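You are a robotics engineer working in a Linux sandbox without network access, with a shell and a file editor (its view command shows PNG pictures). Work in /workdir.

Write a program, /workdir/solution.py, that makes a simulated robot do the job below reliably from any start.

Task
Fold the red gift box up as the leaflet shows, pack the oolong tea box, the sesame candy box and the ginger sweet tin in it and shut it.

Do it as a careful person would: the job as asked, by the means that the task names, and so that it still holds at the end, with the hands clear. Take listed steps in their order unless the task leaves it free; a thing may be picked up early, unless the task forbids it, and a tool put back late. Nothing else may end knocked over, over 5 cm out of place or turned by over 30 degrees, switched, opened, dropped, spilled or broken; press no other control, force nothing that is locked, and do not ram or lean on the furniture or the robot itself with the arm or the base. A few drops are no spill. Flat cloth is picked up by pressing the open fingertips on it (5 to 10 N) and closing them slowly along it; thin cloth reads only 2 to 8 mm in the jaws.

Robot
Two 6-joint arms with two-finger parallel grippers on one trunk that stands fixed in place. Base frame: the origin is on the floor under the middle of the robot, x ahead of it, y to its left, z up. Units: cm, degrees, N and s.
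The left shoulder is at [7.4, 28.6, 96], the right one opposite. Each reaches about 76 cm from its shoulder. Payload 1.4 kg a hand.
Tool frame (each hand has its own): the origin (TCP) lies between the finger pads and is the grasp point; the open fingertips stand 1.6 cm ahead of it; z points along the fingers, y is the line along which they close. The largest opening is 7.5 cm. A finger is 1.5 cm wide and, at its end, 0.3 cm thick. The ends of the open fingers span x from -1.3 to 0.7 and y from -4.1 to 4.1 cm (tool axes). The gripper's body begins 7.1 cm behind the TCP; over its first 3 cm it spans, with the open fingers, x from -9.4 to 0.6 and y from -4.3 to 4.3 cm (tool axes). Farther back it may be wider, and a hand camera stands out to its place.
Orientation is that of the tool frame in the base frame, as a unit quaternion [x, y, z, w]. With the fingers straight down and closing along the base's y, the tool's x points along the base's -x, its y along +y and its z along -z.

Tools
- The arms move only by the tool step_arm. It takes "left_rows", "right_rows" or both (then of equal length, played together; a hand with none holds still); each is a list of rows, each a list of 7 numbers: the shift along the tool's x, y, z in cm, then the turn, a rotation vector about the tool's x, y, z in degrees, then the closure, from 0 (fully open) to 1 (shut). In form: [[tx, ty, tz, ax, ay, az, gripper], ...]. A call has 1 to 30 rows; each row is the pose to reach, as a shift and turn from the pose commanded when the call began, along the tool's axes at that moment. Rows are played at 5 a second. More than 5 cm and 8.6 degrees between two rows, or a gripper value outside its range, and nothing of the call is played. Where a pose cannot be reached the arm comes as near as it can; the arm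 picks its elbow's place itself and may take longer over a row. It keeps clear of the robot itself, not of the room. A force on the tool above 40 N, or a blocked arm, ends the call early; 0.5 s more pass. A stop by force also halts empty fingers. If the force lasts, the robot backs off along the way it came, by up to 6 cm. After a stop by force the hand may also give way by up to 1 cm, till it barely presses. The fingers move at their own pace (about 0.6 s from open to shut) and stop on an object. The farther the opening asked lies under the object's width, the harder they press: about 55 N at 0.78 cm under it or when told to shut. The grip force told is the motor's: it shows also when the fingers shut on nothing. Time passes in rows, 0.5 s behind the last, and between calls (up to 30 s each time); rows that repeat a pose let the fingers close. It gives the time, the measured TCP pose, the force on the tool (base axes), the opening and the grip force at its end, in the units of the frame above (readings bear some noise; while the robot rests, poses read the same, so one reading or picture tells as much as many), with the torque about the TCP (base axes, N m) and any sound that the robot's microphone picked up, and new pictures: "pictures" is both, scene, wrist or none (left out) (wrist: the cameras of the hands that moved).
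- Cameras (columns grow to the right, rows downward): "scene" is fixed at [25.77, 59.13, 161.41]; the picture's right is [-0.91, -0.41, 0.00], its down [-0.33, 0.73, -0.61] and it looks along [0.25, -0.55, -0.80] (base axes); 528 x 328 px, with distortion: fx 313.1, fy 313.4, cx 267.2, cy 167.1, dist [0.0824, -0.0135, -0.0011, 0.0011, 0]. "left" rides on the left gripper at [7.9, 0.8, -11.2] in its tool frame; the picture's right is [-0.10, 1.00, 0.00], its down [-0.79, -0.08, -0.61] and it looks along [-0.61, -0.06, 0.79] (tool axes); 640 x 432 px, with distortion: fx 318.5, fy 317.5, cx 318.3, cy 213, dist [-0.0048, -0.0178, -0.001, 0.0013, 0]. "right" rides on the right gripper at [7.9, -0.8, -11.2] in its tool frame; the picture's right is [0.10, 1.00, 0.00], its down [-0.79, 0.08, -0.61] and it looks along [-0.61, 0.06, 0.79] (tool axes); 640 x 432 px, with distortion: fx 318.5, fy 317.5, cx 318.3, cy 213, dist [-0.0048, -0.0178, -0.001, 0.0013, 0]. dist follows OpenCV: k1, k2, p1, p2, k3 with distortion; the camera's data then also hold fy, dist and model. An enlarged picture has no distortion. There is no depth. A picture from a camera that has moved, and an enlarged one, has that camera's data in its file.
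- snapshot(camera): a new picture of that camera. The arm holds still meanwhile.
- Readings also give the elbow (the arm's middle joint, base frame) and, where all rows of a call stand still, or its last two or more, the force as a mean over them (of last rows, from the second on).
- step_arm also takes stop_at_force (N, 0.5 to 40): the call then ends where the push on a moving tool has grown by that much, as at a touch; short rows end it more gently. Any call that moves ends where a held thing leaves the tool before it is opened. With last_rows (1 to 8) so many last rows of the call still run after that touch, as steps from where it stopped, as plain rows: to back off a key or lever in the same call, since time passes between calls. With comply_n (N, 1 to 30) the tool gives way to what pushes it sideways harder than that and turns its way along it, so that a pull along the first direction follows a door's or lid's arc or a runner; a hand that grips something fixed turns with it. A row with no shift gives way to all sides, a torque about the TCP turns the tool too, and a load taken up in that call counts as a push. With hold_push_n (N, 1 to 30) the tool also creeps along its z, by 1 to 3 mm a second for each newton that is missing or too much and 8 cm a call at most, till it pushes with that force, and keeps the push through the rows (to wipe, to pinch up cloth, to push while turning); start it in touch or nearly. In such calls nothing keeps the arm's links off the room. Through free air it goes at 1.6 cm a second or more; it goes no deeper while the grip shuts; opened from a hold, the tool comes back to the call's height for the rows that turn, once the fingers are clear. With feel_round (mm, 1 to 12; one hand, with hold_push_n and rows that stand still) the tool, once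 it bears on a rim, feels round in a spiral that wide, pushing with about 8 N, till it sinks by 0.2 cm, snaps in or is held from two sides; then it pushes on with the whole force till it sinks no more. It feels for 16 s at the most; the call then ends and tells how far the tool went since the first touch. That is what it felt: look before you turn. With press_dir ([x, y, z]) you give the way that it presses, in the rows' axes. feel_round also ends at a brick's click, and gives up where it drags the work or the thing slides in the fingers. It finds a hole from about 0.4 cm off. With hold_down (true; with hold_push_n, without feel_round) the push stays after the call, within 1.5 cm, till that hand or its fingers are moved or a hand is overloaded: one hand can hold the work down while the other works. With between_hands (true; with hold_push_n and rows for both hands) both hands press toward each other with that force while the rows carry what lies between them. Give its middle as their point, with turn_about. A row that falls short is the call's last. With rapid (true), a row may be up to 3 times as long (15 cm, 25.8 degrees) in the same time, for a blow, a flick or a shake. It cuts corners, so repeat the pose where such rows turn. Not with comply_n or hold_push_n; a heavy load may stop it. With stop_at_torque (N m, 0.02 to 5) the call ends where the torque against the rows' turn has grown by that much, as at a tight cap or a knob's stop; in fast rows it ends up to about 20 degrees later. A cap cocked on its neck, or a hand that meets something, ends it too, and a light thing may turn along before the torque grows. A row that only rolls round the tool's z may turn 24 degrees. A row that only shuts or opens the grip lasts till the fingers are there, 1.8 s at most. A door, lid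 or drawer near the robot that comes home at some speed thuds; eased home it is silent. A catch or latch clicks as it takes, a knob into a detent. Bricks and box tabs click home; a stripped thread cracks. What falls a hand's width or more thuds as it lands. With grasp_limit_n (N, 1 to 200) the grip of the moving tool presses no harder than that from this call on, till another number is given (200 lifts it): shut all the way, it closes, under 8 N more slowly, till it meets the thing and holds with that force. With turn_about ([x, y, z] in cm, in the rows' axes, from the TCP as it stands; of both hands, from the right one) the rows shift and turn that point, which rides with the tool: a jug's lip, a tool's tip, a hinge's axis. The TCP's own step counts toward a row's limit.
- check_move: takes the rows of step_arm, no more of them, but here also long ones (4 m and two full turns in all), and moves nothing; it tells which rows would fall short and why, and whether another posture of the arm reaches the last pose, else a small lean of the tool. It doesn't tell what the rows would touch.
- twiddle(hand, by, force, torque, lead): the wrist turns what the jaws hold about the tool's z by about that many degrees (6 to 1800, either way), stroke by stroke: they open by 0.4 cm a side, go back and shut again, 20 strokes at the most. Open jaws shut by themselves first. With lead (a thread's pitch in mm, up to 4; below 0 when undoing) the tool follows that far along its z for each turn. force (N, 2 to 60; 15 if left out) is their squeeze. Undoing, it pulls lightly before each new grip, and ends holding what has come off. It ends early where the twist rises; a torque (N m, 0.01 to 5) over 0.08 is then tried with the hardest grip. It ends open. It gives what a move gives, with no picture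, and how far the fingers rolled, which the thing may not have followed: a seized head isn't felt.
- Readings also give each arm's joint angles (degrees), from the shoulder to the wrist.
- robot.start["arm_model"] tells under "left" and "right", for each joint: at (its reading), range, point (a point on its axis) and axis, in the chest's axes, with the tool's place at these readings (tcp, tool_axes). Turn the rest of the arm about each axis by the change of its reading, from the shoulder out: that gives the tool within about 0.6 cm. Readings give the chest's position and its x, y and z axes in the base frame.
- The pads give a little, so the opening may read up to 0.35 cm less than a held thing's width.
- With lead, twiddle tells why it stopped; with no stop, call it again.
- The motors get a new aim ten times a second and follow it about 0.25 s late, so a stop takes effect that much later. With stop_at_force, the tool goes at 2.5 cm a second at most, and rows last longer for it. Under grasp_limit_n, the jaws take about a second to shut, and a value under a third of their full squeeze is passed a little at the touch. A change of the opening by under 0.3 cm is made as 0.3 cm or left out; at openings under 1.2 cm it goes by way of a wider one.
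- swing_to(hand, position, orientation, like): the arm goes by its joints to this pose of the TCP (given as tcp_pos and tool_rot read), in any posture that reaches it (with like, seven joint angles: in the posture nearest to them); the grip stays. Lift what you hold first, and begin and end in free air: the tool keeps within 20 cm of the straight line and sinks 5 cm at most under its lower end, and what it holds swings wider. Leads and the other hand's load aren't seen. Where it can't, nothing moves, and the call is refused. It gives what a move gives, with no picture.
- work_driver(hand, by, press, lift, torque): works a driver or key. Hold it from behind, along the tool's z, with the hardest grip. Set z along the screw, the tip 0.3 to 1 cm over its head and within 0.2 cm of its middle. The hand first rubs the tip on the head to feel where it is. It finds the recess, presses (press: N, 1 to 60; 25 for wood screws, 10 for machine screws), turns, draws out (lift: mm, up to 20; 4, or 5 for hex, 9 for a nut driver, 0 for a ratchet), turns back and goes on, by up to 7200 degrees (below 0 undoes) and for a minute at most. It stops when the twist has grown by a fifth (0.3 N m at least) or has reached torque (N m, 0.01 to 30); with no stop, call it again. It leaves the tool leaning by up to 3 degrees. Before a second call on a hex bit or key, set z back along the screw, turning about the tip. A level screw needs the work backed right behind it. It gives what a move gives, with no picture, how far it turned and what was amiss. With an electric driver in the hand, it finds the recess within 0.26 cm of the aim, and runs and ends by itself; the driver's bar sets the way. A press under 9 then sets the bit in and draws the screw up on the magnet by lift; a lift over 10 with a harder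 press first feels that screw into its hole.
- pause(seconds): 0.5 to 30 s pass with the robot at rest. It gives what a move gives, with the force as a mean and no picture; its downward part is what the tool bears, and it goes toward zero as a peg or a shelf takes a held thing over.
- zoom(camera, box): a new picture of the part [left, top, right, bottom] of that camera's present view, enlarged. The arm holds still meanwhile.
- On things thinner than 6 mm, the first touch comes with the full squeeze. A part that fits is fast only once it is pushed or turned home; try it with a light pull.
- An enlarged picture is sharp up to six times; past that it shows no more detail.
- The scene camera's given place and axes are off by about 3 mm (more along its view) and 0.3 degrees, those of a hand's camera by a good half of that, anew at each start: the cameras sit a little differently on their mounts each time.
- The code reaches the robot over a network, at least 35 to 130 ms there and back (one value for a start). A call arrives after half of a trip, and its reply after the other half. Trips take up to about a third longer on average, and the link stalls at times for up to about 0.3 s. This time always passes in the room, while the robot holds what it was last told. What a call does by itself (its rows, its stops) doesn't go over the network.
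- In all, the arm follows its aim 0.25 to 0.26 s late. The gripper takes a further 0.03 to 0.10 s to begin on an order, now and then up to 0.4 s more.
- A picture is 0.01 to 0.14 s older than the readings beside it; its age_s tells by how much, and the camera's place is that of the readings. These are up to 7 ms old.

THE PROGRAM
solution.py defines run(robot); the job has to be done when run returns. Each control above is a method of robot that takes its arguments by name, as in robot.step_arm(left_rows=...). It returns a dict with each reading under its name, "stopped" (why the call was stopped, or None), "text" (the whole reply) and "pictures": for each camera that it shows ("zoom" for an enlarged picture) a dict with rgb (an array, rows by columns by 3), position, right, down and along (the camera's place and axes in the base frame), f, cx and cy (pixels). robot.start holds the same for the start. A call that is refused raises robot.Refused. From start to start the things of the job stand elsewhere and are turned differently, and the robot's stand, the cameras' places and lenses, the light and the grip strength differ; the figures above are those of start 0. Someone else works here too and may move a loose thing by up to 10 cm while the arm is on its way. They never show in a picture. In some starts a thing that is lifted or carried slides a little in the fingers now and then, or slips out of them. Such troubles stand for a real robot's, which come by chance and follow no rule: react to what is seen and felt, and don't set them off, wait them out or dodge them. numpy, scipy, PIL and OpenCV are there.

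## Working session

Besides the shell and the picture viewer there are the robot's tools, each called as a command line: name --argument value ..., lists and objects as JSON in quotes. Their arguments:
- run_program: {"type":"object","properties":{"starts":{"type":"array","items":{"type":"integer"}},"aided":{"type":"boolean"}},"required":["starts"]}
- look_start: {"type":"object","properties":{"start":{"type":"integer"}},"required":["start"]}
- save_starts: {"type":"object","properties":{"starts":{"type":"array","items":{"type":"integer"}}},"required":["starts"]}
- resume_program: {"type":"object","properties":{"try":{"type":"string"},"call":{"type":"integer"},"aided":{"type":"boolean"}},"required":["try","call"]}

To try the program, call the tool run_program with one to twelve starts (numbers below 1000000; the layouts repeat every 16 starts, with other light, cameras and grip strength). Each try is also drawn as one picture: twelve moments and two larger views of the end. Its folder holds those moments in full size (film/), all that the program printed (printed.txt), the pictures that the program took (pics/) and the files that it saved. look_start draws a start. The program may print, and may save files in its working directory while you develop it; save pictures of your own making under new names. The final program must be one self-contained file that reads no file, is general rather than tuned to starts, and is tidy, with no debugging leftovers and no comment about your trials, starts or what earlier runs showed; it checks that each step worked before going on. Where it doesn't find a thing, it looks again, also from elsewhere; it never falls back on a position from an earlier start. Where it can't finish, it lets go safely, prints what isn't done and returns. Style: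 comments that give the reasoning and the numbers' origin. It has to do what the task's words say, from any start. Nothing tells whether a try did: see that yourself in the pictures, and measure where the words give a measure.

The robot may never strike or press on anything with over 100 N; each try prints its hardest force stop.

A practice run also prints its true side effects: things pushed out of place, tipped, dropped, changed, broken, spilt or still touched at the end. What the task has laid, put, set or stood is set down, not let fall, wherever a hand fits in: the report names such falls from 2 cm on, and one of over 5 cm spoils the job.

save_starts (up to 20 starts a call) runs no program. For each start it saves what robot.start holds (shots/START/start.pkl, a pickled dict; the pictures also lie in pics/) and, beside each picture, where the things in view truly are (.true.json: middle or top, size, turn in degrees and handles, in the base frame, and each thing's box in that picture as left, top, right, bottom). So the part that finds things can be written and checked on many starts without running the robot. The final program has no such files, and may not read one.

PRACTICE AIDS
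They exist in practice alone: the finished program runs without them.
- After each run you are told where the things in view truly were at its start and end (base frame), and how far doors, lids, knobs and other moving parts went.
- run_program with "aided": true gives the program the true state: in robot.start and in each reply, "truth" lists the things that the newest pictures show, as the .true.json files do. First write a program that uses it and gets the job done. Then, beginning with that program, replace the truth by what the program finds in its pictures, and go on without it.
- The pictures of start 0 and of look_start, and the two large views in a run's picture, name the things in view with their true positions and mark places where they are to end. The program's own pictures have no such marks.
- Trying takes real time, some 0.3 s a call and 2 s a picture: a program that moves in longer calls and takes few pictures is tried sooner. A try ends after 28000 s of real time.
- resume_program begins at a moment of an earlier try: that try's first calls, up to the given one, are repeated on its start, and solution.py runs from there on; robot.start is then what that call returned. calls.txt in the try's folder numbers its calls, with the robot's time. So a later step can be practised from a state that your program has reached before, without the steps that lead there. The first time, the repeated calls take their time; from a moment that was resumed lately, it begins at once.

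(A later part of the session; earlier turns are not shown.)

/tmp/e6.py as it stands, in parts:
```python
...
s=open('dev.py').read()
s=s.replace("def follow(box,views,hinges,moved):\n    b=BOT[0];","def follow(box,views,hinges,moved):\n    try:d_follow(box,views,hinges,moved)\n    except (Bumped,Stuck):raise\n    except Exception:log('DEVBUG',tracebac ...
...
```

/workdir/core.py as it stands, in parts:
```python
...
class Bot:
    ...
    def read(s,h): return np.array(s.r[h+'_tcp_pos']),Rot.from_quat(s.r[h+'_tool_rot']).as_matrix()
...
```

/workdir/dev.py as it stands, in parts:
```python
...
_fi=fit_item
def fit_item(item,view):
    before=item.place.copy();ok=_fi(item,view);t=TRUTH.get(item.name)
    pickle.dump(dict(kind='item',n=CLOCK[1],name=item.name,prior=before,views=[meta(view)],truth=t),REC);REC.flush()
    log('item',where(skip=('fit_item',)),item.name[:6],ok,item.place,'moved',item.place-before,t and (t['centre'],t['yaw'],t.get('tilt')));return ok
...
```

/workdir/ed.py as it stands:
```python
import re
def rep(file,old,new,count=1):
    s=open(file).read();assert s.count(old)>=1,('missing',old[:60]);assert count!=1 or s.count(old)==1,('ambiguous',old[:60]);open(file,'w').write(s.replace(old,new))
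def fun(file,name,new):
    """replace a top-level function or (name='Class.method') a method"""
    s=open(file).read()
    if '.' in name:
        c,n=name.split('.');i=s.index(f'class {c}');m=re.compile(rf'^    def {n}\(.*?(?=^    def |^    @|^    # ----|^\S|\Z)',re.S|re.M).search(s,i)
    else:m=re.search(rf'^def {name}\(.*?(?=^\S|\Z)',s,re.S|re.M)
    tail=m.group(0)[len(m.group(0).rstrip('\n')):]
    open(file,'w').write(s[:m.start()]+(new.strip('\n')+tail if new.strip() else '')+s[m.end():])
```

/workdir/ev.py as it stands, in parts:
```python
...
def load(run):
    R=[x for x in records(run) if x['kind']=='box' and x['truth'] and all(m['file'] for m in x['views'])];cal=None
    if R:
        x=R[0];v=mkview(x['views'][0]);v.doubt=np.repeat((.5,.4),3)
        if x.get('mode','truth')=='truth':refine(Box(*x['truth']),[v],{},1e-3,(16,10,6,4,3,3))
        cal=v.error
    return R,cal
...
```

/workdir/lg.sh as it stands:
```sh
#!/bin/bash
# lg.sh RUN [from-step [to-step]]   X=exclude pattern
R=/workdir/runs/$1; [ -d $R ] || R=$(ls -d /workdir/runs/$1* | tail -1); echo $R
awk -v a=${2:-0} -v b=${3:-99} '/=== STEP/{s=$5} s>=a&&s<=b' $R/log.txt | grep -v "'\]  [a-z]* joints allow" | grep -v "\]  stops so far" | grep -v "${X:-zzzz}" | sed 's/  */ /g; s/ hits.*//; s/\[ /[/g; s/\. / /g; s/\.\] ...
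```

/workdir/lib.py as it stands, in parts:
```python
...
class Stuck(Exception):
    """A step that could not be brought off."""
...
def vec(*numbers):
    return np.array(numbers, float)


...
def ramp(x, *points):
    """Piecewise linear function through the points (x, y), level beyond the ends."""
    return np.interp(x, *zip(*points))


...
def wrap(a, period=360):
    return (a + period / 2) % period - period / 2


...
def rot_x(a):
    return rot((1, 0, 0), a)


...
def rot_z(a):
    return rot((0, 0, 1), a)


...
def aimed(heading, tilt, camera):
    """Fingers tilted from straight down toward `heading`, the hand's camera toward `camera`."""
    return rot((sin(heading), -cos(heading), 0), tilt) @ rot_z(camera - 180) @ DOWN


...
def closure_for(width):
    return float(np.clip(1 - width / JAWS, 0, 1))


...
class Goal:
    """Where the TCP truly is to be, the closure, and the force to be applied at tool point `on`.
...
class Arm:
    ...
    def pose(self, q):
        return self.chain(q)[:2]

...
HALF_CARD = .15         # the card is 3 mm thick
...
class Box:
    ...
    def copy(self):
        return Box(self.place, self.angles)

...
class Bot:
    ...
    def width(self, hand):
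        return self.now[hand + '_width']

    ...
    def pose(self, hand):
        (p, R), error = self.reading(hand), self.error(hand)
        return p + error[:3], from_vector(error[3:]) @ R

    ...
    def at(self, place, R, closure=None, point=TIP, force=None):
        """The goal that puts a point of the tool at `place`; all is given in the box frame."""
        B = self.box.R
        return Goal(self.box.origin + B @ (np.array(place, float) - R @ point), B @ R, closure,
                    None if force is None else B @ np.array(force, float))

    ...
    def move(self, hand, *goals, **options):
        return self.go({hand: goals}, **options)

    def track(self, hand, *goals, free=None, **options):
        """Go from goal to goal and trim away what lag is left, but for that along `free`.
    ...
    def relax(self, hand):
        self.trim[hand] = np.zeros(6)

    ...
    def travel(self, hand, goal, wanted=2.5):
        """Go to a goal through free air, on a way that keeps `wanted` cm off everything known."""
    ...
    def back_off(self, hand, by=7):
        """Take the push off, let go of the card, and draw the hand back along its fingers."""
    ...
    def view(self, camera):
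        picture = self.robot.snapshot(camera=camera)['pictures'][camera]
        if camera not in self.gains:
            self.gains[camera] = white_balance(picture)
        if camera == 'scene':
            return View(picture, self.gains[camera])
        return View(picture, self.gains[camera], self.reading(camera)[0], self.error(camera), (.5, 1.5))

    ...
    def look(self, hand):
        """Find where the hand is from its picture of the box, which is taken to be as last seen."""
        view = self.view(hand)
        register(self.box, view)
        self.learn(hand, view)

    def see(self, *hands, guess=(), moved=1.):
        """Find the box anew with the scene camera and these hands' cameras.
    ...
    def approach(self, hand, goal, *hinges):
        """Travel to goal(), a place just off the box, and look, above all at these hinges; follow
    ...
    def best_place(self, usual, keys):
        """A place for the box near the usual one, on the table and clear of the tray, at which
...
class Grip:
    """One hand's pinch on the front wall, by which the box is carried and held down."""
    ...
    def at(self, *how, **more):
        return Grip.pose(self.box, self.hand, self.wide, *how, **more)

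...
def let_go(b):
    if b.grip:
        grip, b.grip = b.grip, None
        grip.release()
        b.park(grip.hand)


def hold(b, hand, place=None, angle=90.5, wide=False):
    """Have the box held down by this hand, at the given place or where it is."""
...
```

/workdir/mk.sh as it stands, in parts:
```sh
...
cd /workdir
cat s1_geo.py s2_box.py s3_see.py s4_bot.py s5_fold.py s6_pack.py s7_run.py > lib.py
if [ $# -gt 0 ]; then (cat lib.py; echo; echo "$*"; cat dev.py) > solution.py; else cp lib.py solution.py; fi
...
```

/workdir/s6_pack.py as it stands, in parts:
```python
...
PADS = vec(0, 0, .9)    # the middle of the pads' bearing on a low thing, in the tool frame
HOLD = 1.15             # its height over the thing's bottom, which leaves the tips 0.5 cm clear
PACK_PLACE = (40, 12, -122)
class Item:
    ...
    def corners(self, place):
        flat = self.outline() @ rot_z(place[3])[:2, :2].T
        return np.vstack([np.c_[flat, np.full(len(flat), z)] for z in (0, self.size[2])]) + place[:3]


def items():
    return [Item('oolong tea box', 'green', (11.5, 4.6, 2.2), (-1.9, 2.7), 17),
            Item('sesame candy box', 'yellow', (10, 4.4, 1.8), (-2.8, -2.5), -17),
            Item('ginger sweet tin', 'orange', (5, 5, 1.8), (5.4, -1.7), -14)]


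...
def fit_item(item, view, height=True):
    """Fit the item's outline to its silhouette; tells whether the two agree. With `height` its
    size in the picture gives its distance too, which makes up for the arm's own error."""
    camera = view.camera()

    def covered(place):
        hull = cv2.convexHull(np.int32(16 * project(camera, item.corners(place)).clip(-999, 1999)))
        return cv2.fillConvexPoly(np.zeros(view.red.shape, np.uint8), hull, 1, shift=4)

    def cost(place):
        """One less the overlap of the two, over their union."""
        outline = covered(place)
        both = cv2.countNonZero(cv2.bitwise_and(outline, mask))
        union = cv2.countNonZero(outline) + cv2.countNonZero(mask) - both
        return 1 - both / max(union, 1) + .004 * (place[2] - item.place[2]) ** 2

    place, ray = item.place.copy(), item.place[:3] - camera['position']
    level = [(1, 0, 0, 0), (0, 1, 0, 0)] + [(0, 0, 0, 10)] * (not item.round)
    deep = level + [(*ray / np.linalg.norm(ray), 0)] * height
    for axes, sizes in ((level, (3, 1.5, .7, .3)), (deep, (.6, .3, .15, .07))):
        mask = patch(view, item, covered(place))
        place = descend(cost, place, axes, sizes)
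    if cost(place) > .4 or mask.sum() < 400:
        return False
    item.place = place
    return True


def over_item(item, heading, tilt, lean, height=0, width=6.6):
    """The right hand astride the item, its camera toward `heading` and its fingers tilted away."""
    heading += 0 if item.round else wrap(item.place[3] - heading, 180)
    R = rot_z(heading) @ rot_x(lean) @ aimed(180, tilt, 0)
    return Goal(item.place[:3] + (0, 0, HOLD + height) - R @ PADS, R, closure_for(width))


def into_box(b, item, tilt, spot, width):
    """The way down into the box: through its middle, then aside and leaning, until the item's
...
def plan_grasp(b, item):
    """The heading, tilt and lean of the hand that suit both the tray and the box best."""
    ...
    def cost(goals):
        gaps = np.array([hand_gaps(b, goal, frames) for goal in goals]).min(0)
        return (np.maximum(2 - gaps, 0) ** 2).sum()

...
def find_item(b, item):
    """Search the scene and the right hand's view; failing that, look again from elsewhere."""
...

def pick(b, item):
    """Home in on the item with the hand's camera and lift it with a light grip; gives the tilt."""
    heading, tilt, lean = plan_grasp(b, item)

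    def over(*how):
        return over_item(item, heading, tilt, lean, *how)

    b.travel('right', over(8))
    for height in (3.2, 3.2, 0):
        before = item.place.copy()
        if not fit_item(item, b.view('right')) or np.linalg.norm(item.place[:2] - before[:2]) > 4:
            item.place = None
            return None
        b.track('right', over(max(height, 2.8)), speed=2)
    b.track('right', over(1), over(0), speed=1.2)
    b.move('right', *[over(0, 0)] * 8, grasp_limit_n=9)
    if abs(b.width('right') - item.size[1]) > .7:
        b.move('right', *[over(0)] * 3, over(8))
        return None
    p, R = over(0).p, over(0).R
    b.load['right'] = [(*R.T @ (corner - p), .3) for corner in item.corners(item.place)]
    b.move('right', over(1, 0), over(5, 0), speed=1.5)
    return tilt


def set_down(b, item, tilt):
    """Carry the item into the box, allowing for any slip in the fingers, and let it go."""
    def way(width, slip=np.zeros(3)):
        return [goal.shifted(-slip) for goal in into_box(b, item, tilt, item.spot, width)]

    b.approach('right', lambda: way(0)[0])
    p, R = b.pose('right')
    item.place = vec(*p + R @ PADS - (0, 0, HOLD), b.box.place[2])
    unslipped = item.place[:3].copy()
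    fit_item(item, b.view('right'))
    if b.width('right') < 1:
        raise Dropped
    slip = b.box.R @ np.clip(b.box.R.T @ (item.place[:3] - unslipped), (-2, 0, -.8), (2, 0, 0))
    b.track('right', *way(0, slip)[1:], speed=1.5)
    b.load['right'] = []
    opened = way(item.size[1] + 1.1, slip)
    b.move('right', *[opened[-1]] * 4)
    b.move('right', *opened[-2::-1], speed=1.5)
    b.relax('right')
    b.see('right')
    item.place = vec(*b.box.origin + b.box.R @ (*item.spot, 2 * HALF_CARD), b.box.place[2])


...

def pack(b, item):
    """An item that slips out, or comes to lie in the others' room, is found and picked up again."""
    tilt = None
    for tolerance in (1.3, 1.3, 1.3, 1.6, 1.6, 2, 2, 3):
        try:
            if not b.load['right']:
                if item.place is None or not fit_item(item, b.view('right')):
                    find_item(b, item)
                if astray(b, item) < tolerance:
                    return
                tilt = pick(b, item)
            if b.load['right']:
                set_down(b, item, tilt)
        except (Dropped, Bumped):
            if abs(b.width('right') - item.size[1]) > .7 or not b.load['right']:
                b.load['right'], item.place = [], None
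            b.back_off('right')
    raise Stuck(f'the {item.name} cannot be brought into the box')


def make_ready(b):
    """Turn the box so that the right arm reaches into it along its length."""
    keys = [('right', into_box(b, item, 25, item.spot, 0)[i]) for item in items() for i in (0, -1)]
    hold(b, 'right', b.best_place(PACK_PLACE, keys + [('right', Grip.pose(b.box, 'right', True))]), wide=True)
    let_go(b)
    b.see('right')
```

View /workdir/v.png

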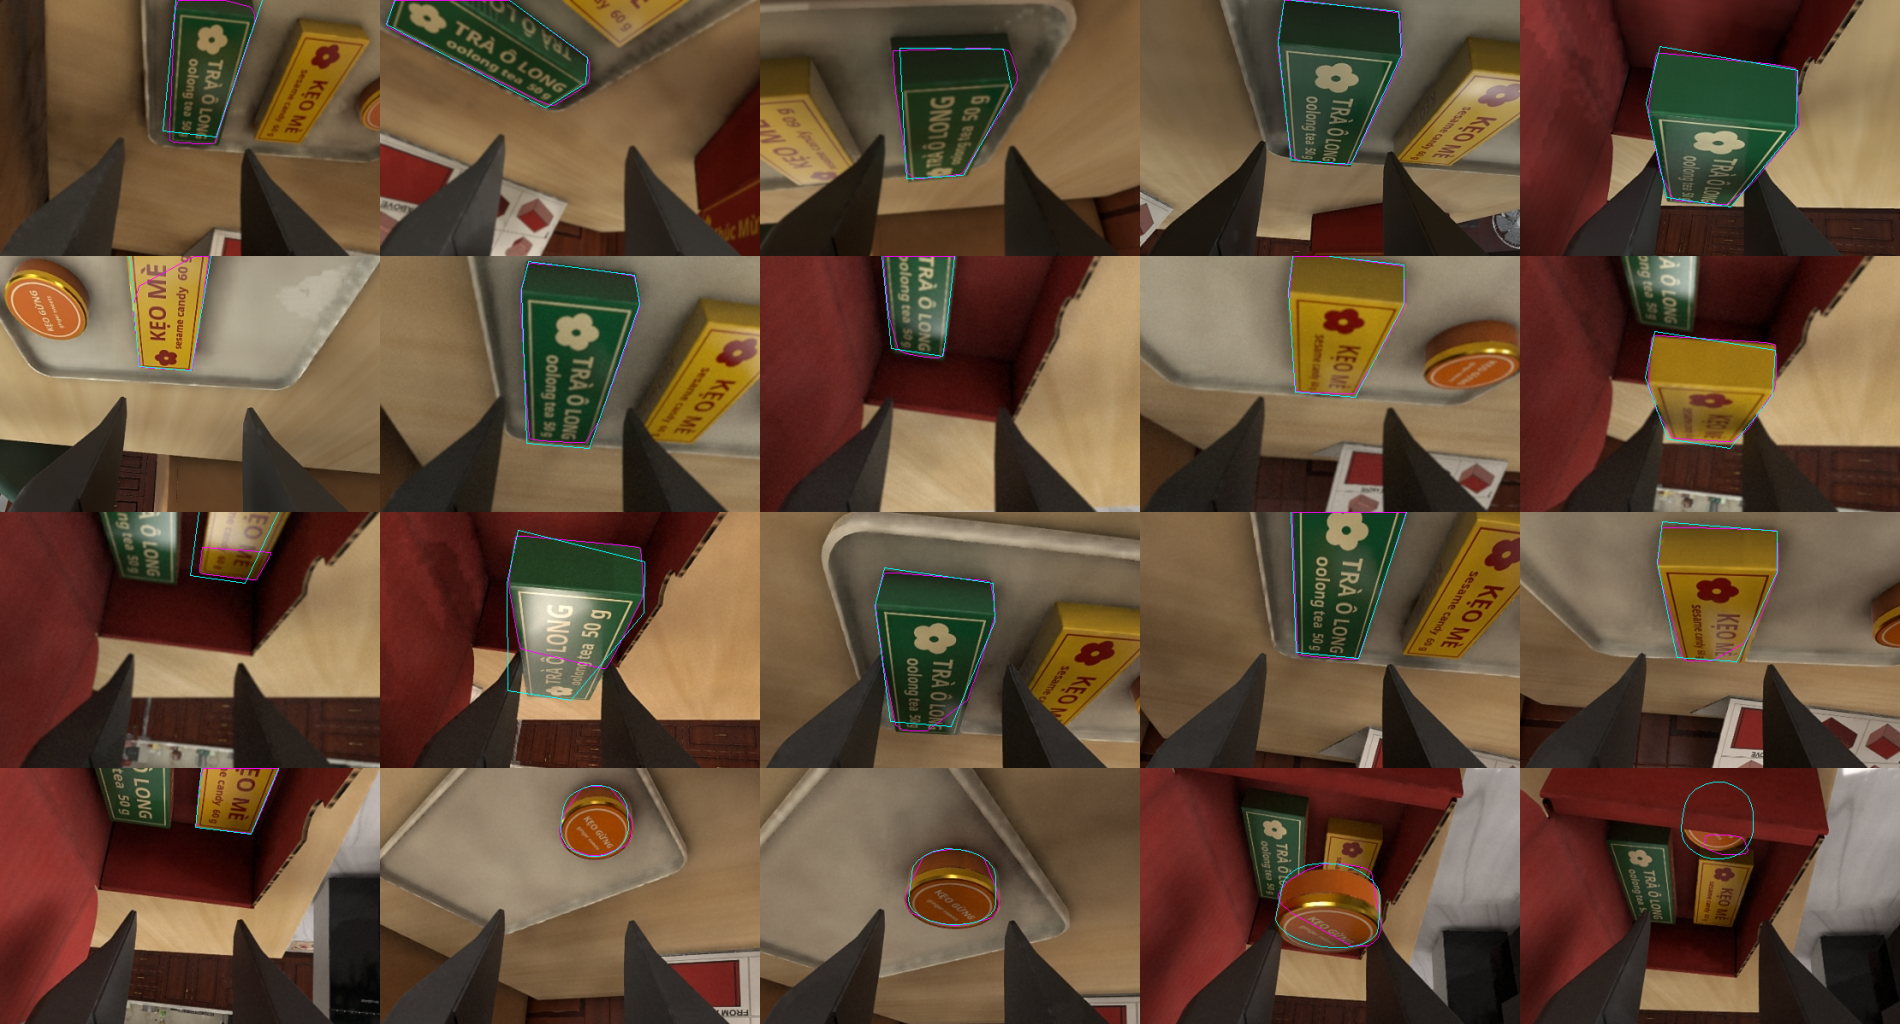

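```bash
cd /workdir; python3 - <<'E'
from ed import *
f='s6_pack.py'
rep(f,"(-1.9, 2.7), 17)","(-1.6, 2.9), 17)")
rep(f,"(-2.8, -2.5), -17)","(-2.7, -2.3), -17)")
rep(f,"(5.4, -1.7), -14)","(5.2, -1.8), -14)")
rep(f,"if cost(place) > .4 or mask.sum() < 400:","if cost(place) > (.4 if height else .75) or mask.sum() < 300:")
fun(f,'over_item','''def over_item(item, heading, tilt, lean, height=0, width=6.6):
    """The right hand astride the item, its camera toward `heading` and its fingers tilted away.
    Higher up it keeps to the camera's side, which brings the whole item into the picture."""
    heading += 0 if item.round else wrap(item.place[3] - heading, 180)
    R = rot_z(heading) @ rot_x(lean) @ aimed(180, tilt, 0)
    place = item.place[:3] + rot_z(heading) @ (ramp(height, (1, 0), (8, 4)), 0, HOLD + height)
    return Goal(place - R @ PADS, R, closure_for(width))
''')
fun(f,'pick','''def pick(b, item):
    """Home in on the item with the hand's camera and lift it with a light grip; gives the tilt."""
    def over(*how):
        return over_item(item, heading, tilt, lean, *how)

    def shift():
        before = item.corners(item.place)
        return np.abs(item.corners(item.place) - before).max() if fit_item(item, b.view('right')) else None

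    for _ in range(4):      # till it is seen where it was expected
        heading, tilt, lean = plan_grasp(b, item)
        b.travel('right', over(8))
        moved = shift()
        if moved is None or moved < 3:
            break
    for _ in range(4):
        if moved is not None and moved < 5:
            b.track('right', over(3.2), speed=2)
            moved = shift()
        if moved is None or moved < .7:
            break
    if moved is None or moved > 1.5:
        item.place = None
        return None
    b.track('right', over(2.8), over(1), over(0), speed=1.2)
    b.move('right', *[over(0, 0)] * 8, grasp_limit_n=9)
    if abs(b.width('right') - item.size[1]) > .7:
        b.move('right', *[over(0)] * 3, over(8))
        item.place = None
        return None
    p, R = over(0).p, over(0).R
    b.load['right'] = [(*R.T @ (corner - p), .3) for corner in item.corners(item.place)]
    b.move('right', over(1, 0), over(5, 0), speed=1.5)
    return tilt
''')
rep(f,'''    b.relax('right')
    b.see('right')
    item.place = vec(*b.box.origin + b.box.R @ (*item.spot, 2 * HALF_CARD), b.box.place[2])
''','''    b.relax('right')
''')
fun(f,'astray','''def look_in(b):
    """Look down into the box, which also sets the arm's offsets right for working in it."""
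    b.approach('right', lambda: over_box(b))
    b.look('right')


def over_box(b):
    return b.at((2.5, -1, 13), rot_x(4) @ aimed(180, 14, 0), 0, PADS)


def lies_in_box(b, item):
    """Whether the item is seen on the box's floor, short of its walls."""
    look_in(b)
    item.place = vec(*b.box.origin + b.box.R @ (*item.spot, 2 * HALF_CARD), b.box.place[2])
    if not fit_item(item, b.view('right'), height=False):
        item.place = None
        return False
    return (np.abs((item.corners(item.place) - b.box.origin) @ b.box.R)[:, :2] < (10.3, 7.2)).all()
''')
fun(f,'pack','''def pack(b, item):
    """An item that slips out on the way is found and picked up again."""
    tilt = None
    for _ in range(7):
        try:
            if not b.load['right']:
                if item.place is None:
                    find_item(b, item)
                tilt = pick(b, item)
            if b.load['right']:
                set_down(b, item, tilt)
                if lies_in_box(b, item):
                    return
        except (Dropped, Bumped):
            if abs(b.width('right') - item.size[1]) > .7 or not b.load['right']:
                b.load['right'] = []
            b.back_off('right')
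            if not b.load['right'] and lies_in_box(b, item):
                return
    raise Stuck(f'the {item.name} cannot be brought into the box')
''')
rep(f,'''    hold(b, 'right', b.best_place(PACK_PLACE, keys + [('right', Grip.pose(b.box, 'right', True))]), wide=True)
    let_go(b)
    b.see('right')
''','''    keys += [('right', over_box(b)), ('right', Grip.pose(b.box, 'right', True))]
    hold(b, 'right', b.best_place(PACK_PLACE, keys), wide=True)
    let_go(b)
    look_in(b)
''')
rep(f,'''        before = item.corners(item.place)
        return np.abs(item.corners(item.place) - before).max() if fit_item(item, b.view('right')) else None
''','''        """By how much a new picture moves the item's corners; None if it does not show the item."""
        before = item.corners(item.place)
        if fit_item(item, b.view('right')):
            return np.abs(item.corners(item.place) - before).max()
''')
rep('dev.py','''def fit_item(item,view):
    before=item.place.copy();ok=_fi(item,view);''','''def fit_item(item,view,**k):
    before=item.place.copy();ok=_fi(item,view,**k);''')
E
for s in 50 56; do N=999 W=150 ./lg.sh 084_start$s 4 | grep -v " go \(lift\|stand\|press\|end_wall\|hands_off\)" | grep -v "  learn"| awk '/go raise_side/{if(++n%4)next} /go close_hem/{if(++m%3)next} {print}' | head -52; done
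```

```text
/workdir/runs/084_start50
485  === STEP 4 end_wall right real 1197
490  see lift_side:1801 [43.4 22.5 -89.5] err [-0 -0.1 -0.4]
511  see lift_side:1813 [43.4 23.1 -88.4] err [-0.1 -0.1 -0.3] Router=1(0) Rwalltop=3(10) Rinner=23(16)
514  see stand_back_wall:1825 [43.4 23.2 -88.3] err [-0 -0.1 -0.2]
524  see stand_back_wall:1830 [43.5 23.2 -87.9] err [0 -0 -0.7] back=85(86) lid=-9(~-8) Rinner=24(16)
528  see raise_side:1860 [43.5 23.2 -87.9] err [0 -0 -0.8] Rwalltop=3(10) Rinner=24(16)
531  go raise_side:1862 r tip [21.5 -1.8 2.5] goal [21.5 -2 2.6] F [1.3 -0.7 -0.5] w 0.00
535  go raise_side:1862 r tip [18.4 -2.1 3.5] goal [18.9 -2 3.4] F [1.6 1 -0.4] w 0.00
539  go raise_side:1862 r tip [15.9 -2.3 7.2] goal [15.9 -2 7.4] F [3.7 -1.8 0.2] w 0.00
545  see raise_side:1864 [43.5 23.2 -88 ] err [-0 0 -0.9] Router=55(54) Rwalltop=9(17) Rinner=29(23)
547  go raise_side:1869 r tip [15 -0.8 8.6] goal [15.5 -1.1 7.7] F [1.8 -0.6 1.3] w 6.24
551  go roll_side:1893 r tip [11.2 -1.3 7.4] goal [10.2 -1.2 8.1] F [1.8 0 3.7] w 5.73
552  go roll_side:1893 r tip [10.8 -1.3 6.7] goal [10.1 -0.9 7.6] F [5.1 -2.2 3.5] w 6.02
553  go roll_side:1893 r tip [10.2 -1 6.6] goal [9.7 -0.7 7.2] F [2 -1.5 3.6] w 5.70
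554  go roll_side:1893 r tip [9.5 -0.7 6.4] goal [9.3 -0.6 6.8] F [4.7 -4.4 4 ] w 5.12
555  go roll_side:1893 r tip [9.2 0.3 6.6] goal [8.8 -0.5 6.4] F [1.1 -1.2 2.4] w 4.42
556  go roll_side:1893 r tip [8.9 0.4 6.2] goal [8.8 -0.3 5.8] F [2.2 -1.9 2.4] w 4.42
560  go roll_side:1893 r tip [8.9 0.3 5.8] goal [8.9 -0.2 5.2] F [2.8 -1.7 1.3] w 4.13
561  go roll_side:1893 r tip [9.2 0.4 5.4] goal [9.1 -0 4.6] F [5.1 -3.5 3.1] w 3.74
562  ! close_hem:1911 ['r'] stopped in row 5 (right hand): the held thing left the tool; the commanded pose is now the measured one stopped in row 5 (
565  go close_hem:1911 r tip [9.6 1.5 4 ] goal [9.5 1.4 3.2] F [3.9 -1.7 8 ] w 2.11
568  go close_hem:1918 r tip [9.9 1.7 3.6] goal [9.9 1.4 2.9] F [2 -1.2 5.5] w 1.98
571  go close_hem:1915 r tip [9.8 1.8 3.9] goal [9.9 1.4 3.1] F [2.8 -0.1 -0.1] w 1.79
574  go close_hem:1918 r tip [9.9 1.7 3.6] goal [9.9 1.4 2.9] F [2.3 -1 5.3] w 1.79
577  go close_hem:1915 r tip [9.9 1.8 3.9] goal [9.9 1.4 3.1] F [1 -0.1 0.2] w 1.54
580  go close_hem:1918 r tip [10.1 1.7 3.7] goal [9.9 1.4 2.9] F [1.6 -0.8 5.9] w 1.38
581  go click_side:1944 r tip [10.1 1.8 3.8] goal [10 1.4 2.7] F [-4.6 2.7 2.6] w 1.38
584  Rfrontear=92 Lwalltop=0 Rwalltop=73 Rinner=98 tilt 0 true tip [10 2.1 4 ] z [1 63 -78] y [-100 3 1] n13
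590  see end_wall:1994 [43.6 23.4 -86.6] err [-0.1 -0 -0.5] Router=54(52) Rwalltop=12(57) Rinner=102(58)
591  go regrasp_side:1877 r tip [14.2 -1 9.8] goal [13.9 -2.5 11 ] F [-2.1 1.8 -0.2] w 4.96
593  see regrasp_side:1877 [43.6 23.4 -86.5] err [-0 -0.1 -0.3] Rwalltop=12(57) Rinner=102(58)
594  go regrasp_side:1878 r tip [13.7 -0.9 7.2] goal [14 -0.8 7.1] F [-1.9 1 0.3] w 5.66
595  go regrasp_side:1878 r tip [13.5 -1.2 6.1] goal [13.1 -0.9 5.8] F [5.3 -3.8 5.7] w 3.55
596  go regrasp_side:1878 r tip [12.8 -0.9 6.3] goal [12.1 -0.8 6.3] F [6 -3.7 8 ] w 3.55
597  go regrasp_side:1878 r tip [11.9 -0.8 6.6] goal [10.9 -0.6 6.3] F [7 -6 8.3] w 3.55
598  go regrasp_side:1878 r tip [9 -0.5 7.2] goal [9.8 -0.5 6.1] F [6.6 -7.6 11 ] w 3.26
599  go regrasp_side:1878 r tip [9 -0.3 6.9] goal [8.7 -0.3 5.8] F [5.6 -6.9 11.8] w 3.26
600  go roll_side:1893 r tip [8.7 0.3 6.8] goal [8.9 -0.2 5.2] F [3.8 -6.4 13.7] w 4.19
601  go roll_side:1893 r tip [8.9 0.3 6.6] goal [9.1 -0 4.6] F [6 -8.3 14.8] w 3.81
607  see end_wall:1994 [43.7 23.4 -86.3] err [-0.1 0 -1.2] Router=54(52) Rwalltop=12(53) Rinner=98(58)
608  go regrasp_side:1877 r tip [14.2 -1 9.9] goal [14 -2.6 11.3] F [-1.5 1.9 0 ] w 4.67
610  see regrasp_side:1877 [43.7 23.4 -86.3] err [-0.1 -0 -1.1] Rwalltop=12(53) Rinner=98(58)
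611  go regrasp_side:1878 r tip [13.8 -1.2 7.3] goal [14.1 -0.9 7.4] F [-1.6 0.8 0.1] w 5.57
612  go regrasp_side:1878 r tip [13.7 -1.1 6.1] goal [13.1 -0.9 5.8] F [4.4 -4 7.3] w 3.46
613  go regrasp_side:1878 r tip [13 -0.9 6.3] goal [12.1 -0.9 6.5] F [7.9 -5.8 7 ] w 3.49
614  go regrasp_side:1878 r tip [10.9 -0.7 7.1] goal [10.9 -0.7 6.5] F [5.1 -6.4 8.6] w 3.49
615  go regrasp_side:1878 r tip [8.9 -0.5 7.4] goal [9.8 -0.5 6.3] F [6.6 -7.2 9.1] w 3.49
616  go regrasp_side:1878 r tip [9 -0.4 7.1] goal [8.6 -0.4 6 ] F [6.3 -7.9 12.2] w 3.20
617  go roll_side:1893 r tip [8.7 0.2 6.9] goal [8.9 -0.2 5.2] F [6.6 -10.1 15.7] w 4.10
618  go roll_side:1893 r tip [8.9 0.4 6.7] goal [9.1 -0 4.6] F [5.1 -9.1 14.4] w 3.84
624  see end_wall:1994 [43.7 23.4 -86.1] err [-0.2 0 -1 ] Router=54(52) Rwalltop=12(58) Rinner=99(55)
/workdir/runs/084_start56
384  === STEP 4 end_wall right real 991
389  see lift_side:1801 [42.8 25.1 -88.6] err [0 0.2 0.6]
410  see lift_side:1813 [42.9 25.5 -87.5] err [0 0.1 0.6] Router=-1(0) Rwalltop=2(1) Rinner=49(50)
414  see stand_back_wall:1825 [42.9 25.6 -87.6] err [0 0.2 0.6]
424  see stand_back_wall:1830 [43.1 25.8 -86.3] err [-0 0.2 0.9] back=88(88) lid=-16(~-16)
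428  see raise_side:1860 [43.1 25.7 -86.4] err [0 0.1 0.8]
431  go raise_side:1862 r tip [20.1 -2 4 ] goal [20.4 -2 3.7] F [1.1 -0.7 -0.8] w 0.00
435  go raise_side:1862 r tip [18.5 -1.8 2.8] goal [18.2 -2 3.6] F [2.3 1.3 -1.3] w 0.00
439  go raise_side:1862 r tip [15.3 -2.5 6.5] goal [15.1 -2 7.2] F [0.8 2 -1.1] w 0.00
445  see raise_side:1864 [43.1 25.8 -86.5] err [0 0.2 0.7] Router=0(2) Rwalltop=8(-0) Rinner=52(59)
451  see end_wall:1994 [43.1 25.8 -86.5] err [0 0.2 0.7] Router=1(~2) Rwalltop=8(-0) Rinner=51(59)
455  see raise_side:1860 [43.1 25.8 -86.5] err [0 0.2 0.7] Rwalltop=8(-0) Rinner=51(59)
456  go raise_side:1861 r tip [22.9 -2.2 5.5] goal [22.5 -2 5.5] F [0.8 -1.6 -0.6] w 0.00
460  go raise_side:1862 r tip [18.3 -1.9 3.3] goal [18.5 -2 3.1] F [1.2 -1.5 0.3] w 0.00
464  go raise_side:1862 r tip [17.5 -2.5 4.1] goal [16.8 -2 5.1] F [1.9 1.1 -2.1] w 0.00
468  go raise_side:1862 r tip [13.5 -2.2 7.4] goal [13.2 -2 7.8] F [4.4 -2.9 1.3] w 0.00
472  see raise_side:1864 [43.1 25.8 -86.6] err [0 0.2 0.6] Router=12(14) Rwalltop=9(9) Rinner=111(110)
478  see end_wall:1994 [43.1 25.7 -86.6] err [0 0.1 0.6] Router=3(3) Rwalltop=8(0) Rinner=54(62)
482  see raise_side:1860 [43.1 25.8 -86.6] err [0.1 0.2 0.6] Rwalltop=7(0) Rinner=54(62)
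485  go raise_side:1862 r tip [18.9 -1.9 5.3] goal [19.5 -2 4.7] F [1.9 -2.6 1.4] w 0.00
489  go raise_side:1862 r tip [17.8 -2.1 3.1] goal [17.9 -2 3.7] F [1 0.2 -0.8] w 0.00
493  go raise_side:1862 r tip [15.4 -2.1 6.4] goal [14.9 -2 7.1] F [2.8 0.2 -2 ] w 0.00
499  see raise_side:1864 [43.1 25.7 -86.7] err [0 0.2 0.5] Router=1(2) Rwalltop=8(-0) Rinner=56(62)
505  see end_wall:1994 [43.1 25.7 -86.7] err [0 0.1 0.5] Router=2(2) Rwalltop=9(-0) Rinner=53(62)
509  see stand_back_wall:1825 [43.1 25.8 -86.8] err [0 0.2 0.4] Rinner=52(62)
519  see stand_back_wall:1830 [43.2 25.9 -86 ] err [-0 0.2 0.2] back=85(86) lid=-16(~-16) Rinner=52(62)
523  see raise_side:1860 [43.2 25.8 -86 ] err [-0 0.1 0.2] Rinner=53(62)
524  go raise_side:1861 r tip [22.4 -1.9 6 ] goal [22.4 -2 5.7] F [1.6 -2.6 1.4] w 0.00
528  go raise_side:1862 r tip [18.2 -1.9 3.2] goal [18.4 -2 2.9] F [-0.1 3.4 -1.7] w 0.00
532  go raise_side:1862 r tip [17.6 -2.4 3.9] goal [16.9 -2 4.8] F [2.3 0.4 -2.4] w 0.00
536  go raise_side:1862 r tip [13.6 -2.2 7.4] goal [13.5 -2 7.5] F [3.7 -1.7 -0.7] w 0.00
540  see raise_side:1864 [43.3 25.8 -86.1] err [-0 0.1 0.1] Router=12(13) Rwalltop=8(9) Rinner=112(111)
546  see end_wall:1994 [43.2 25.8 -86.2] err [-0 0.1 -0 ] Router=3(3) Rwalltop=6(0) Rinner=57(64)
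546  FAILED Stuck('the tabs of the right wall do not click in')
553  === END real 1357
```

```bash
cd /workdir; cat > wall.py <<'E'
import re,glob,sys
for d in sorted(glob.glob('runs/%s*'%sys.argv[1])):
    L=open(d+'/log.txt').read().split('\n');out='';last=None;ws=[]
    for l in L:
        m=re.search(r'=== STEP (\d+) (\w+) (\w*)',l)
        if m:
            on=m.group(2)=='end_wall'
            if on:out+='\n%s %s: '%(d[-2:],m.group(3)[0]);h=m.group(3)[0].upper()
            continue
        if not out or not on:continue
        tr=lambda k:(re.search(h+k+r'=-?\d+\(~?(-?\d+)\)',l) or re.search(h+k+r'=(-?\d+)',l) or [0,'?'])[1]
        m=re.search(r' see (lift_side|raise_side|end_wall):',l)
        if m and h+'outer=' in l:out+='%s[%s %s %s] '%(m.group(1)[0].upper(),tr('outer'),tr('walltop'),tr('inner'))
        m=re.search(r' go (\w+):.* tip \[(.*?)\].* F \[(.*?)\] w ([\d.]+)',l)
        if m:
            f=m.group(1)
            if f!=last and last=='roll_side' and f=='close_hem':out+='roll z%s w%s '%(pz,pw)
            if f=='close_hem':ws.append(m.group(4))
            elif ws:out+='hem '+','.join(w[:3] for w in ws[3::2])+' ';ws=[]
            if f=='click_side':out+='%.0f'%float(m.group(3).split()[2])
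            last=f;pz=m.group(2).split()[2];pw=m.group(4)
        if 'true tip' in l:out+=':%s '%tr('walltop')
        if ' ! ' in l and 'click' in l.split(']',1)[1]:out+='CLICK '
        if ' ! ' in l and ('force' in l or 'blocked' in l):out+='STOP '
    print(re.sub(r'(\d):?(\d*) ',lambda m:m.group(0),out),end='')
print()
E
python3 wall.py 084 | cut -c1-420
```

```text
48 r: L[0 5 24] R[57 10 30] roll z4.9 w3.60 hem 1.9,1.0 7:59 13:61 CLICK 19:81 23:85 -2:86 10:84 
49 r: L[0 -0 29] R[57 5 36] roll z5.3 w3.57 hem 2.1,1.1,0.9 8:60 14:61 17:79 CLICK 23:82 27:91 -2:91 0:90 -1:90 
49 l: L[0 0 28] R[58 6 37] roll z4.8 w3.84 hem 2.0,1.1,0.9 7:60 8:60 15:69 19:78 CLICK 22:81 24:84 -5:84 0-0:83 
50 r: L[0 10 16] R[54 17 23] roll z5.4 w3.74 hem 2.1,1.9,1.9,1.8,1.7,1.7,1.6,1.3 3:73 E[52 57 58] E[52 53 58] E[52 58 55] E[52 58 55] 
51 r: L[-0 0 34] R[52 8 50] roll z4.5 w3.76 hem 2.1,1.1,0.9 6:60 13:64 CLICK 18:80 23:81 -0:82 11:80 
51 l: L[0 0 28] R[62 5 36] roll z5.1 w3.69 hem 2.1,1.0,0.9 7:60 8:60 14:64 15:76 CLICK 22:81 22:84 -5:84 -0-0:83 
52 r: L[-0 0 32] R[57 6 43] roll z4.9 w3.72 hem 2.2,1.4,1.0 6:58 13:60 18:61 23:62 26:63 28:66 31:69 34:74 37:80 CLICK STOP 3:80 -1:80 -0:79 0:79 
52 l: L[0 0 28] R[65 4 33] roll z5. w3.80 hem 2.0,1.0,0.9 6:60 8:60 16:65 20:76 CLICK 22:81 23:85 -7:85 -1:84 -2:84 
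53 r: L[-0 7 23] R[50 14 33] roll z5. w3.65 hem 2.0,0.8 12:70 15:70 22:71 26:72 26:74 29:77 CLICK 31:80 29:80 0:80 -0-1:79 
53 l: L[8 6 13] R[8 6 13] R[61 11 18] roll z5.4 w3.83 CLICK hem 2.1,2.0,2.0,1.9,1.7,1.5,0.9 5:81 5:82 12:82 17:90 -7:90 00:89 
54 r: L[0 4 27] R[58 10 38] roll z5. w3.61 hem 1.9,1.3,0.9 8:59 15:61 19:79 CLICK 24:82 26:91 -3:91 -0:90 1:90 
54 l: L[-0 8 27] R[59 13 35] roll z4.7 w3.74 hem 2.1,1.0 7:59 14:61 19:61 24:62 25:62 30:62 32:63 34:64 STOP 4:64 -4:63 E[52 36 73] E[52 30 73] roll z3.8 w3.76 hem 2.1,0.8 21:59 26:60 27:60 STOP 3:61 2E[52 33 73] roll z4. w3.76 hem 2.1,0.8 20:59 27:59 28:60 STOP 3:60 3:60 E[52 33 73] 
55 r: L[0 6 24] R[54 13 34] roll z5. w3.82 hem 2.0,1.9,1.9,1.8,1.8,1.7,1.6,1.5 6:78 E[52 56 54] E[52 56 52] E[52 54 54] roll z3.7 w3.75 CLICK hem 1.9,1.6,0.9,0.9 8:81 14:82 20:90 24:91 -2:91 0-1:90 
55 l: L[-0 4 28] R[59 9 37] roll z4.9 w3.75 hem 2.0,1.0,0.9 8:60 11:61 16:68 CLICK 19:80 24:81 -6:81 -1-0:80 
56 r: L[0 1 50] R[2 -0 59] E[2 -0 59] R[14 9 110] E[3 0 62] R[2 -0 62] E[2 -0 62] R[13 9 111] E[3 0 64] 
58 r: L[-0 0 40] R[67 4 46] roll z5.2 w3.77 hem 2.1,1.3,0.9 9:60 15:61 20:79 CLICK 24:81 27:89 -1:89 -1:88 -0:88 
58 l: L[0 0 26] R[62 4 31] roll z4.8 w3.77 hem 1.9,0.9,0.8 7:60 7:61 14:67 CLICK 18:80 21:81 -8:81 -0:80 -1:80 
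60 r: L[-0 0 32] R[52 6 44] roll z5.1 w3.76 hem 2.1,1.5,0.9 6:59 11:61 CLICK 17:80 22:84 -2:84 0-0:82 
60 l: L[0 8 24] R[60 14 32] roll z5. w3.56 CLICK hem 2.1,1.8,0.9 6:80 8:80 16:82 19:90 -4:90 0-0:89 
63 r: L[-0 0 37] R[50 8 58] roll z4.8 w3.76 hem 1.9,1.0 7:58 13:60 20:61 24:62 27:64 30:67 33:71 35:79 CLICK STOP 3:80 00:79 -1
63 l: L[-0 5 25] R[63 10 34] roll z4.9 w3.76 hem 2.1,1.0 6:58 11:59 18:64 21:64 24:64 26:64 31:65 33:66 STOP 4:66 -2E[52 37 76] E[52 33 76] roll z3.8 w3.78 hem 2.1,0.8 20:60 25:61 22:62 24:63 26:65 31:68 32:72 STOP 5:76 1E[90 70 109] roll z3.8 w3.78 hem 1.9,0.8 21:62 26:62 27:62 29:64 31:65 STOP 0:66 0E[52 43 74] 
```

```bash
cd /workdir; for a in "54 6" "63 6" "52 4" "63 4" "49 6" "49 4" "58 6"; do set -- $a; N=999 W=190 ./lg.sh 084_start$1 $2 $2 | grep "click_side\|true tip\|stand_back_wall.*back=" | awk '/true tip/{sub(/^[0-9]* */,"");gsub(/tilt 0 true tip|L?R?walltop=0 /,"");printf " | %s\n",$0;next} /go click/{printf "%s",$0;next} /see/{sub(/.*back=/,"back=");print}' | sed 's/go click_side:[0-9]* . tip//; s/goal \[[^]]*\]//' | head -$([ $1 = 49 -o $1 = 58 ] && echo 5 || echo 8) | cut -c1-200; echo "== $a"; done
```

```text
671   [-9.9 1.4 1.6]  F [-1.3 -0.2 6.8] w 0.99 | Rwalltop=90 Lfrontear=90 Lwalltop=59 Lbackear=90  [-10 1.4 1.5] z [-1 62 -78] y [-100 0 1] n9
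675   [-10 1.3 1.5]  F [-0.4 -0.3 13.9] w 0.86 | Rwalltop=90 Lfrontear=90 Lwalltop=61 Lbackear=90 Linner=119  [-10 1.3 1.5] z [-1 62 -79] y [-100 -0 1] n10
679   [-10 1.1 1.4]  F [-0.1 -0 19.1] w 0.84 | Rwalltop=90 Lfrontear=90 Lwalltop=61 Lbackear=90 Linner=118  [-10 1.2 1.5] z [-1 61 -79] y [-100 -0 1] n11
683   [-10.1 0.8 1.2]  F [-0.5 -1.9 23.6] w 0.84 | Rwalltop=90 Lfrontear=90 Lwalltop=62 Lbackear=90 Linner=118  [-10.1 1.1 1.5] z [-1 61 -80] y [-100 -0 1] n12
687   [-10.2 0.5 0.8]  F [0.5 0.7 24.6] w 0.84 | Rwalltop=90 Lfrontear=90 Lwalltop=62 Lbackear=90 Linner=118  [-10.2 0.8 0.8] z [-1 59 -81] y [-100 -0 1] n1
691   [-10.3 0.4 0.7]  F [0.6 -0.2 30.1] w 0.84 | Rwalltop=90 Lfrontear=90 Lwalltop=62 Lbackear=90 Linner=117  [-10.2 1.3 1.1] z [-1 59 -81] y [-100 -1 1] n5
695   [-10.2 0.4 0.7]  F [0.7 1.6 32.1] w 0.84 | Rwalltop=90 Lfrontear=90 Lwalltop=63 Lbackear=90 Linner=117  [-10.2 0.6 0.7] z [-1 59 -81] y [-100 -0 2] n1
699   [-10.3 0.3 0.6]  F [1 3 33.8] w 0.84 | Rwalltop=90 Lfrontear=90 Lwalltop=64 Lbackear=90 Linner=116  [-10.2 0.6 0.6] z [-2 59 -81] y [-100 -0 2] n1
== 54 6
582   [-10.2 1.6 1.8]  F [-2.2 0.5 5.8] w 1.04 | Lwalltop=58 Lbackear=90 Rwalltop=79  [-9.8 1.4 1.7] z [-1 63 -78] y [-100 -0 1] n9
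586   [-10.3 1.5 1.7]  F [-1 1.9 10.6] w 1.00 | Linner=120 Lwalltop=59 Lbackear=90 Rwalltop=79  [-9.9 1.5 1.4] z [-1 62 -79] y [-100 -1 1] n10
590   [-10.4 1.3 1.6]  F [-0.3 1.9 17.9] w 0.86 | Linner=116 Lwalltop=64 Lfrontear=90 Lbackear=90 Rwalltop=79  [-9.9 1.3 1.6] z [-2 61 -79] y [-100 -1 1] n9
594   [-10.5 1 1.3]  F [-1.7 0.8 21 ] w 0.86 | Linner=116 Lwalltop=64 Lfrontear=90 Lbackear=90 Rwalltop=79  [-10.2 1.2 1.5] z [-2 60 -80] y [-100 -1 2] n9
598   [-10.5 0.8 1 ]  F [-1.1 2.4 23.7] w 0.86 | Linner=116 Lwalltop=64 Lfrontear=90 Lbackear=90 Rwalltop=79  [-10.2 1.2 1.4] z [-2 59 -81] y [-100 -1 2] n9
602   [-10.6 0.7 0.9]  F [-1.6 2.6 25.5] w 0.86 | Linner=115 Lwalltop=64 Lfrontear=90 Lbackear=90 Rwalltop=79  [-10.3 0.6 0.9] z [-2 59 -81] y [-100 -0 2] n0
606   [-10.6 0.6 0.9]  F [-1 4.4 30.6] w 0.86 | Linner=115 Lwalltop=65 Lfrontear=90 Lbackear=90 Rwalltop=79  [-10.3 0.6 0.9] z [-2 59 -81] y [-100 -0 2] n0
610   [-10.6 0.6 0.8]  F [-1.1 3.2 32.6] w 0.86 | Linner=114 Lwalltop=66 Lfrontear=90 Lbackear=90 Rwalltop=79  [-10.3 0.5 0.8] z [-2 59 -81] y [-100 -1 3] n0
== 63 6
back=87(88) lid=-15(~-13)
439   [10.3 1.4 1.8]  F [-0.1 -0.9 5.8] w 1.01 | Rfrontear=90 Rwalltop=58 Lwalltop=-0  [10.6 1.4 1.5] z [2 62 -78] y [-100 2 -2] n8
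443   [10.2 1.1 1.2]  F [0.2 1.5 13.2] w 0.96 | Rfrontear=90 Rwalltop=60 Rinner=119 Lwalltop=-0  [10.4 1.3 1.1] z [2 61 -79] y [-100 2 -2] n8
447   [10.4 1 1 ]  F [1.9 -0.9 18 ] w 0.86 | Rwalltop=61 Rinner=118 Lwalltop=-0  [10.7 1.3 1 ] z [3 61 -79] y [-100 2 -2] n8
451   [10.7 0.9 0.7]  F [-1 0.6 22.9] w 0.86 | Rwalltop=62 Rinner=118 Lwalltop=-0  [11 1.3 1.1] z [4 61 -79] y [-100 3 -3] n9
455   [10.8 0.7 0.5]  F [-1.5 1.4 26.1] w 0.86 | Rwalltop=63 Rinner=116 Lwalltop=-0  [10.6 1.4 0.8] z [4 60 -80] y [-100 3 -3] n8
459   [10.9 0.5 -0.1]  F [0.6 0.1 28.1] w 0.86 | Rwalltop=66 Rinner=114 Lwalltop=-0  [11.2 0.8 -0.1] z [4 59 -80] y [-100 2 -4] n0
463   [11 0.5 -0.2]  F [0.4 -0.9 31 ] w 0.86 | Rwalltop=69 Rinner=111 Lwalltop=-0  [11.2 0.8 -0.2] z [5 59 -80] y [-100 2 -4] n0
== 52 4
back=87(88) lid=-16(~-16) Rfrontear=95(92)
387   [9.8 1.4 1.8]  F [0.7 0.3 6.9] w 1.00 | Lwalltop=-0 Rfrontear=90 Rwalltop=58  [10.4 1.2 1.3] z [-0 62 -79] y [-100 -1 -0] n9
391   [9.8 1.2 1.6]  F [3 -0.4 13.3] w 0.90 | Lwalltop=-0 Rfrontear=90 Rwalltop=60 Rinner=120  [10.3 1.1 1.3] z [-0 61 -79] y [-100 -1 -0] n8
395   [10 1.1 1.5]  F [0.6 -0.3 19.8] w 0.86 | Lwalltop=-0 Rfrontear=90 Rwalltop=61 Rinner=119  [10.5 1.1 1.3] z [0 61 -79] y [-100 -0 -0] n7
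399   [10.1 0.9 1.2]  F [-0.3 0.5 24.4] w 0.86 | Lwalltop=-0 Rfrontear=90 Rwalltop=62 Rinner=117  [10.7 1.1 1.4] z [1 61 -79] y [-100 0 -1] n6
403   [10.3 0.7 0.7]  F [-1.4 -0.4 26.9] w 0.86 | Lwalltop=-0 Rfrontear=90 Rwalltop=64 Rinner=115  [10.7 1.1 1.3] z [2 60 -80] y [-100 -0 -2] n4
407   [10.4 0.6 0.5]  F [-0.4 1.1 29.6] w 0.86 | Lwalltop=-0 Rfrontear=90 Rwalltop=67 Rinner=113  [10.9 0.6 0.5] z [2 60 -80] y [-100 -1 -3] n0
411   [10.4 0.6 0.4]  F [-1.1 -0 33 ] w 0.86 | Lwalltop=-0 Rfrontear=90 Rwalltop=71 Rinner=109  [10.9 0.5 0.4] z [2 60 -80] y [-100 -1 -3] n0
== 63 4
824   [-9.9 1.6 2 ]  F [1.2 0.3 7 ] w 0.91 | Rwalltop=90 Lbackear=90 Linner=120 Lwalltop=60 tuckflap=3~  [-10 1.6 1.9] z [0 62 -78] y [-100 0 0] n7
828   [-9.8 1.4 1.3]  F [1.5 1.4 7.6] w 0.91 | Rwalltop=90 Lbackear=90 Linner=119 Lwalltop=60 tuckflap=3~  [-10 1.4 1.4] z [0 62 -78] y [-100 0 0] n9
832   [-9.9 1.1 1.1]  F [1.4 3.2 14.6] w 0.91 | Rwalltop=90 Lbackear=90 Linner=111 Lwalltop=69 tuckflap=3~ tilt 1 true tip [-10.2 1.4 1.1] z [0 61 -79] y [-100 -0 -0] n8
836   [-9.9 0.8 0.8]  F [0.8 1.6 18.6] w 0.91 | Rwalltop=90 Lbackear=90 Linner=102 Lwalltop=78 tuckflap=3~  [-10.2 1.4 1 ] z [-0 60 -80] y [-100 -1 -0] n8
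840   [-9.9 0.5 0.6]  F [1.6 3.4 22.3] w 0.91 | Rwalltop=90 Lbackear=90 Linner=100 Lwalltop=81 tuckflap=3~ tilt 1 true tip [-10 1.2 0.9] z [-0 59 -81] y [-100 -1 -0] n8
== 49 6
back=87(87) lid=-16(~-17) Rinner=25(29)
631   [10.1 1.6 2.3]  F [2.6 -2.2 7.7] w 0.91 | Rinner=119 Rwalltop=60 Rfrontear=90 Lwalltop=-0  [10 1.2 2.2] z [2 63 -78] y [-100 1 -2] n10
635   [10 1.5 1.7]  F [-0.5 0.8 13.7] w 0.91 | Rinner=119 Rwalltop=61 Rfrontear=90 Lwalltop=-0  [10 1.2 1.7] z [2 62 -78] y [-100 1 -1] n10
639   [10.1 1.3 1.3]  F [2.7 -1.6 16.6] w 0.95 | Rinner=101 Rwalltop=79 Rfrontear=90 Lwalltop=-0  [10 1.1 1.5] z [2 61 -79] y [-100 2 -1] n13
643   [10.2 1 0.9]  F [2 -0.8 23 ] w 0.95 | Rinner=98 Rwalltop=82 Rfrontear=90 Lwalltop=-0  [10 1.2 1.3] z [2 60 -80] y [-100 2 -1] n12
== 49 4
633   [-9.4 1.7 2.3]  F [1.6 -0.2 7 ] w 0.92 | Rwalltop=88 Lfrontear=90 Lwalltop=60 Linner=119 tuckflap=4~  [-8.2 2.7 2.3] z [2 63 -78] y [-100 0 -2] n0
637   [-9.5 1.5 1.5]  F [2.4 2.4 7.3] w 0.92 | Rwalltop=88 Lfrontear=90 Lwalltop=61 Linner=119 tuckflap=4~  [-8.2 2.5 1.5] z [2 62 -79] y [-100 0 -2] n0
641   [-9.5 1.2 1.2]  F [1 1.9 14.4] w 0.92 | Rwalltop=88 Lfrontear=90 Lwalltop=67 Linner=113 tuckflap=4~ tilt 1 true tip [-8.2 1.8 0.8] z [2 61 -79] y [-100 1 -2] n5
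645   [-9.6 0.8 0.8]  F [1.1 3.7 18 ] w 0.92 | Rwalltop=88 Lfrontear=90 Lwalltop=80 Linner=100 tuckflap=4~  [-8.4 1.7 0.7] z [1 60 -80] y [-100 -0 -2] n3
649   [-9.7 0.6 0.7]  F [-0.2 4.7 20.9] w 0.92 | Rwalltop=88 Lfrontear=90 Lwalltop=81 Linner=100 tuckflap=4~ tilt 1 true tip [-8.3 1.6 0.6] z [1 59 -81] y [-100 -0 -1] n3
== 58 6
```

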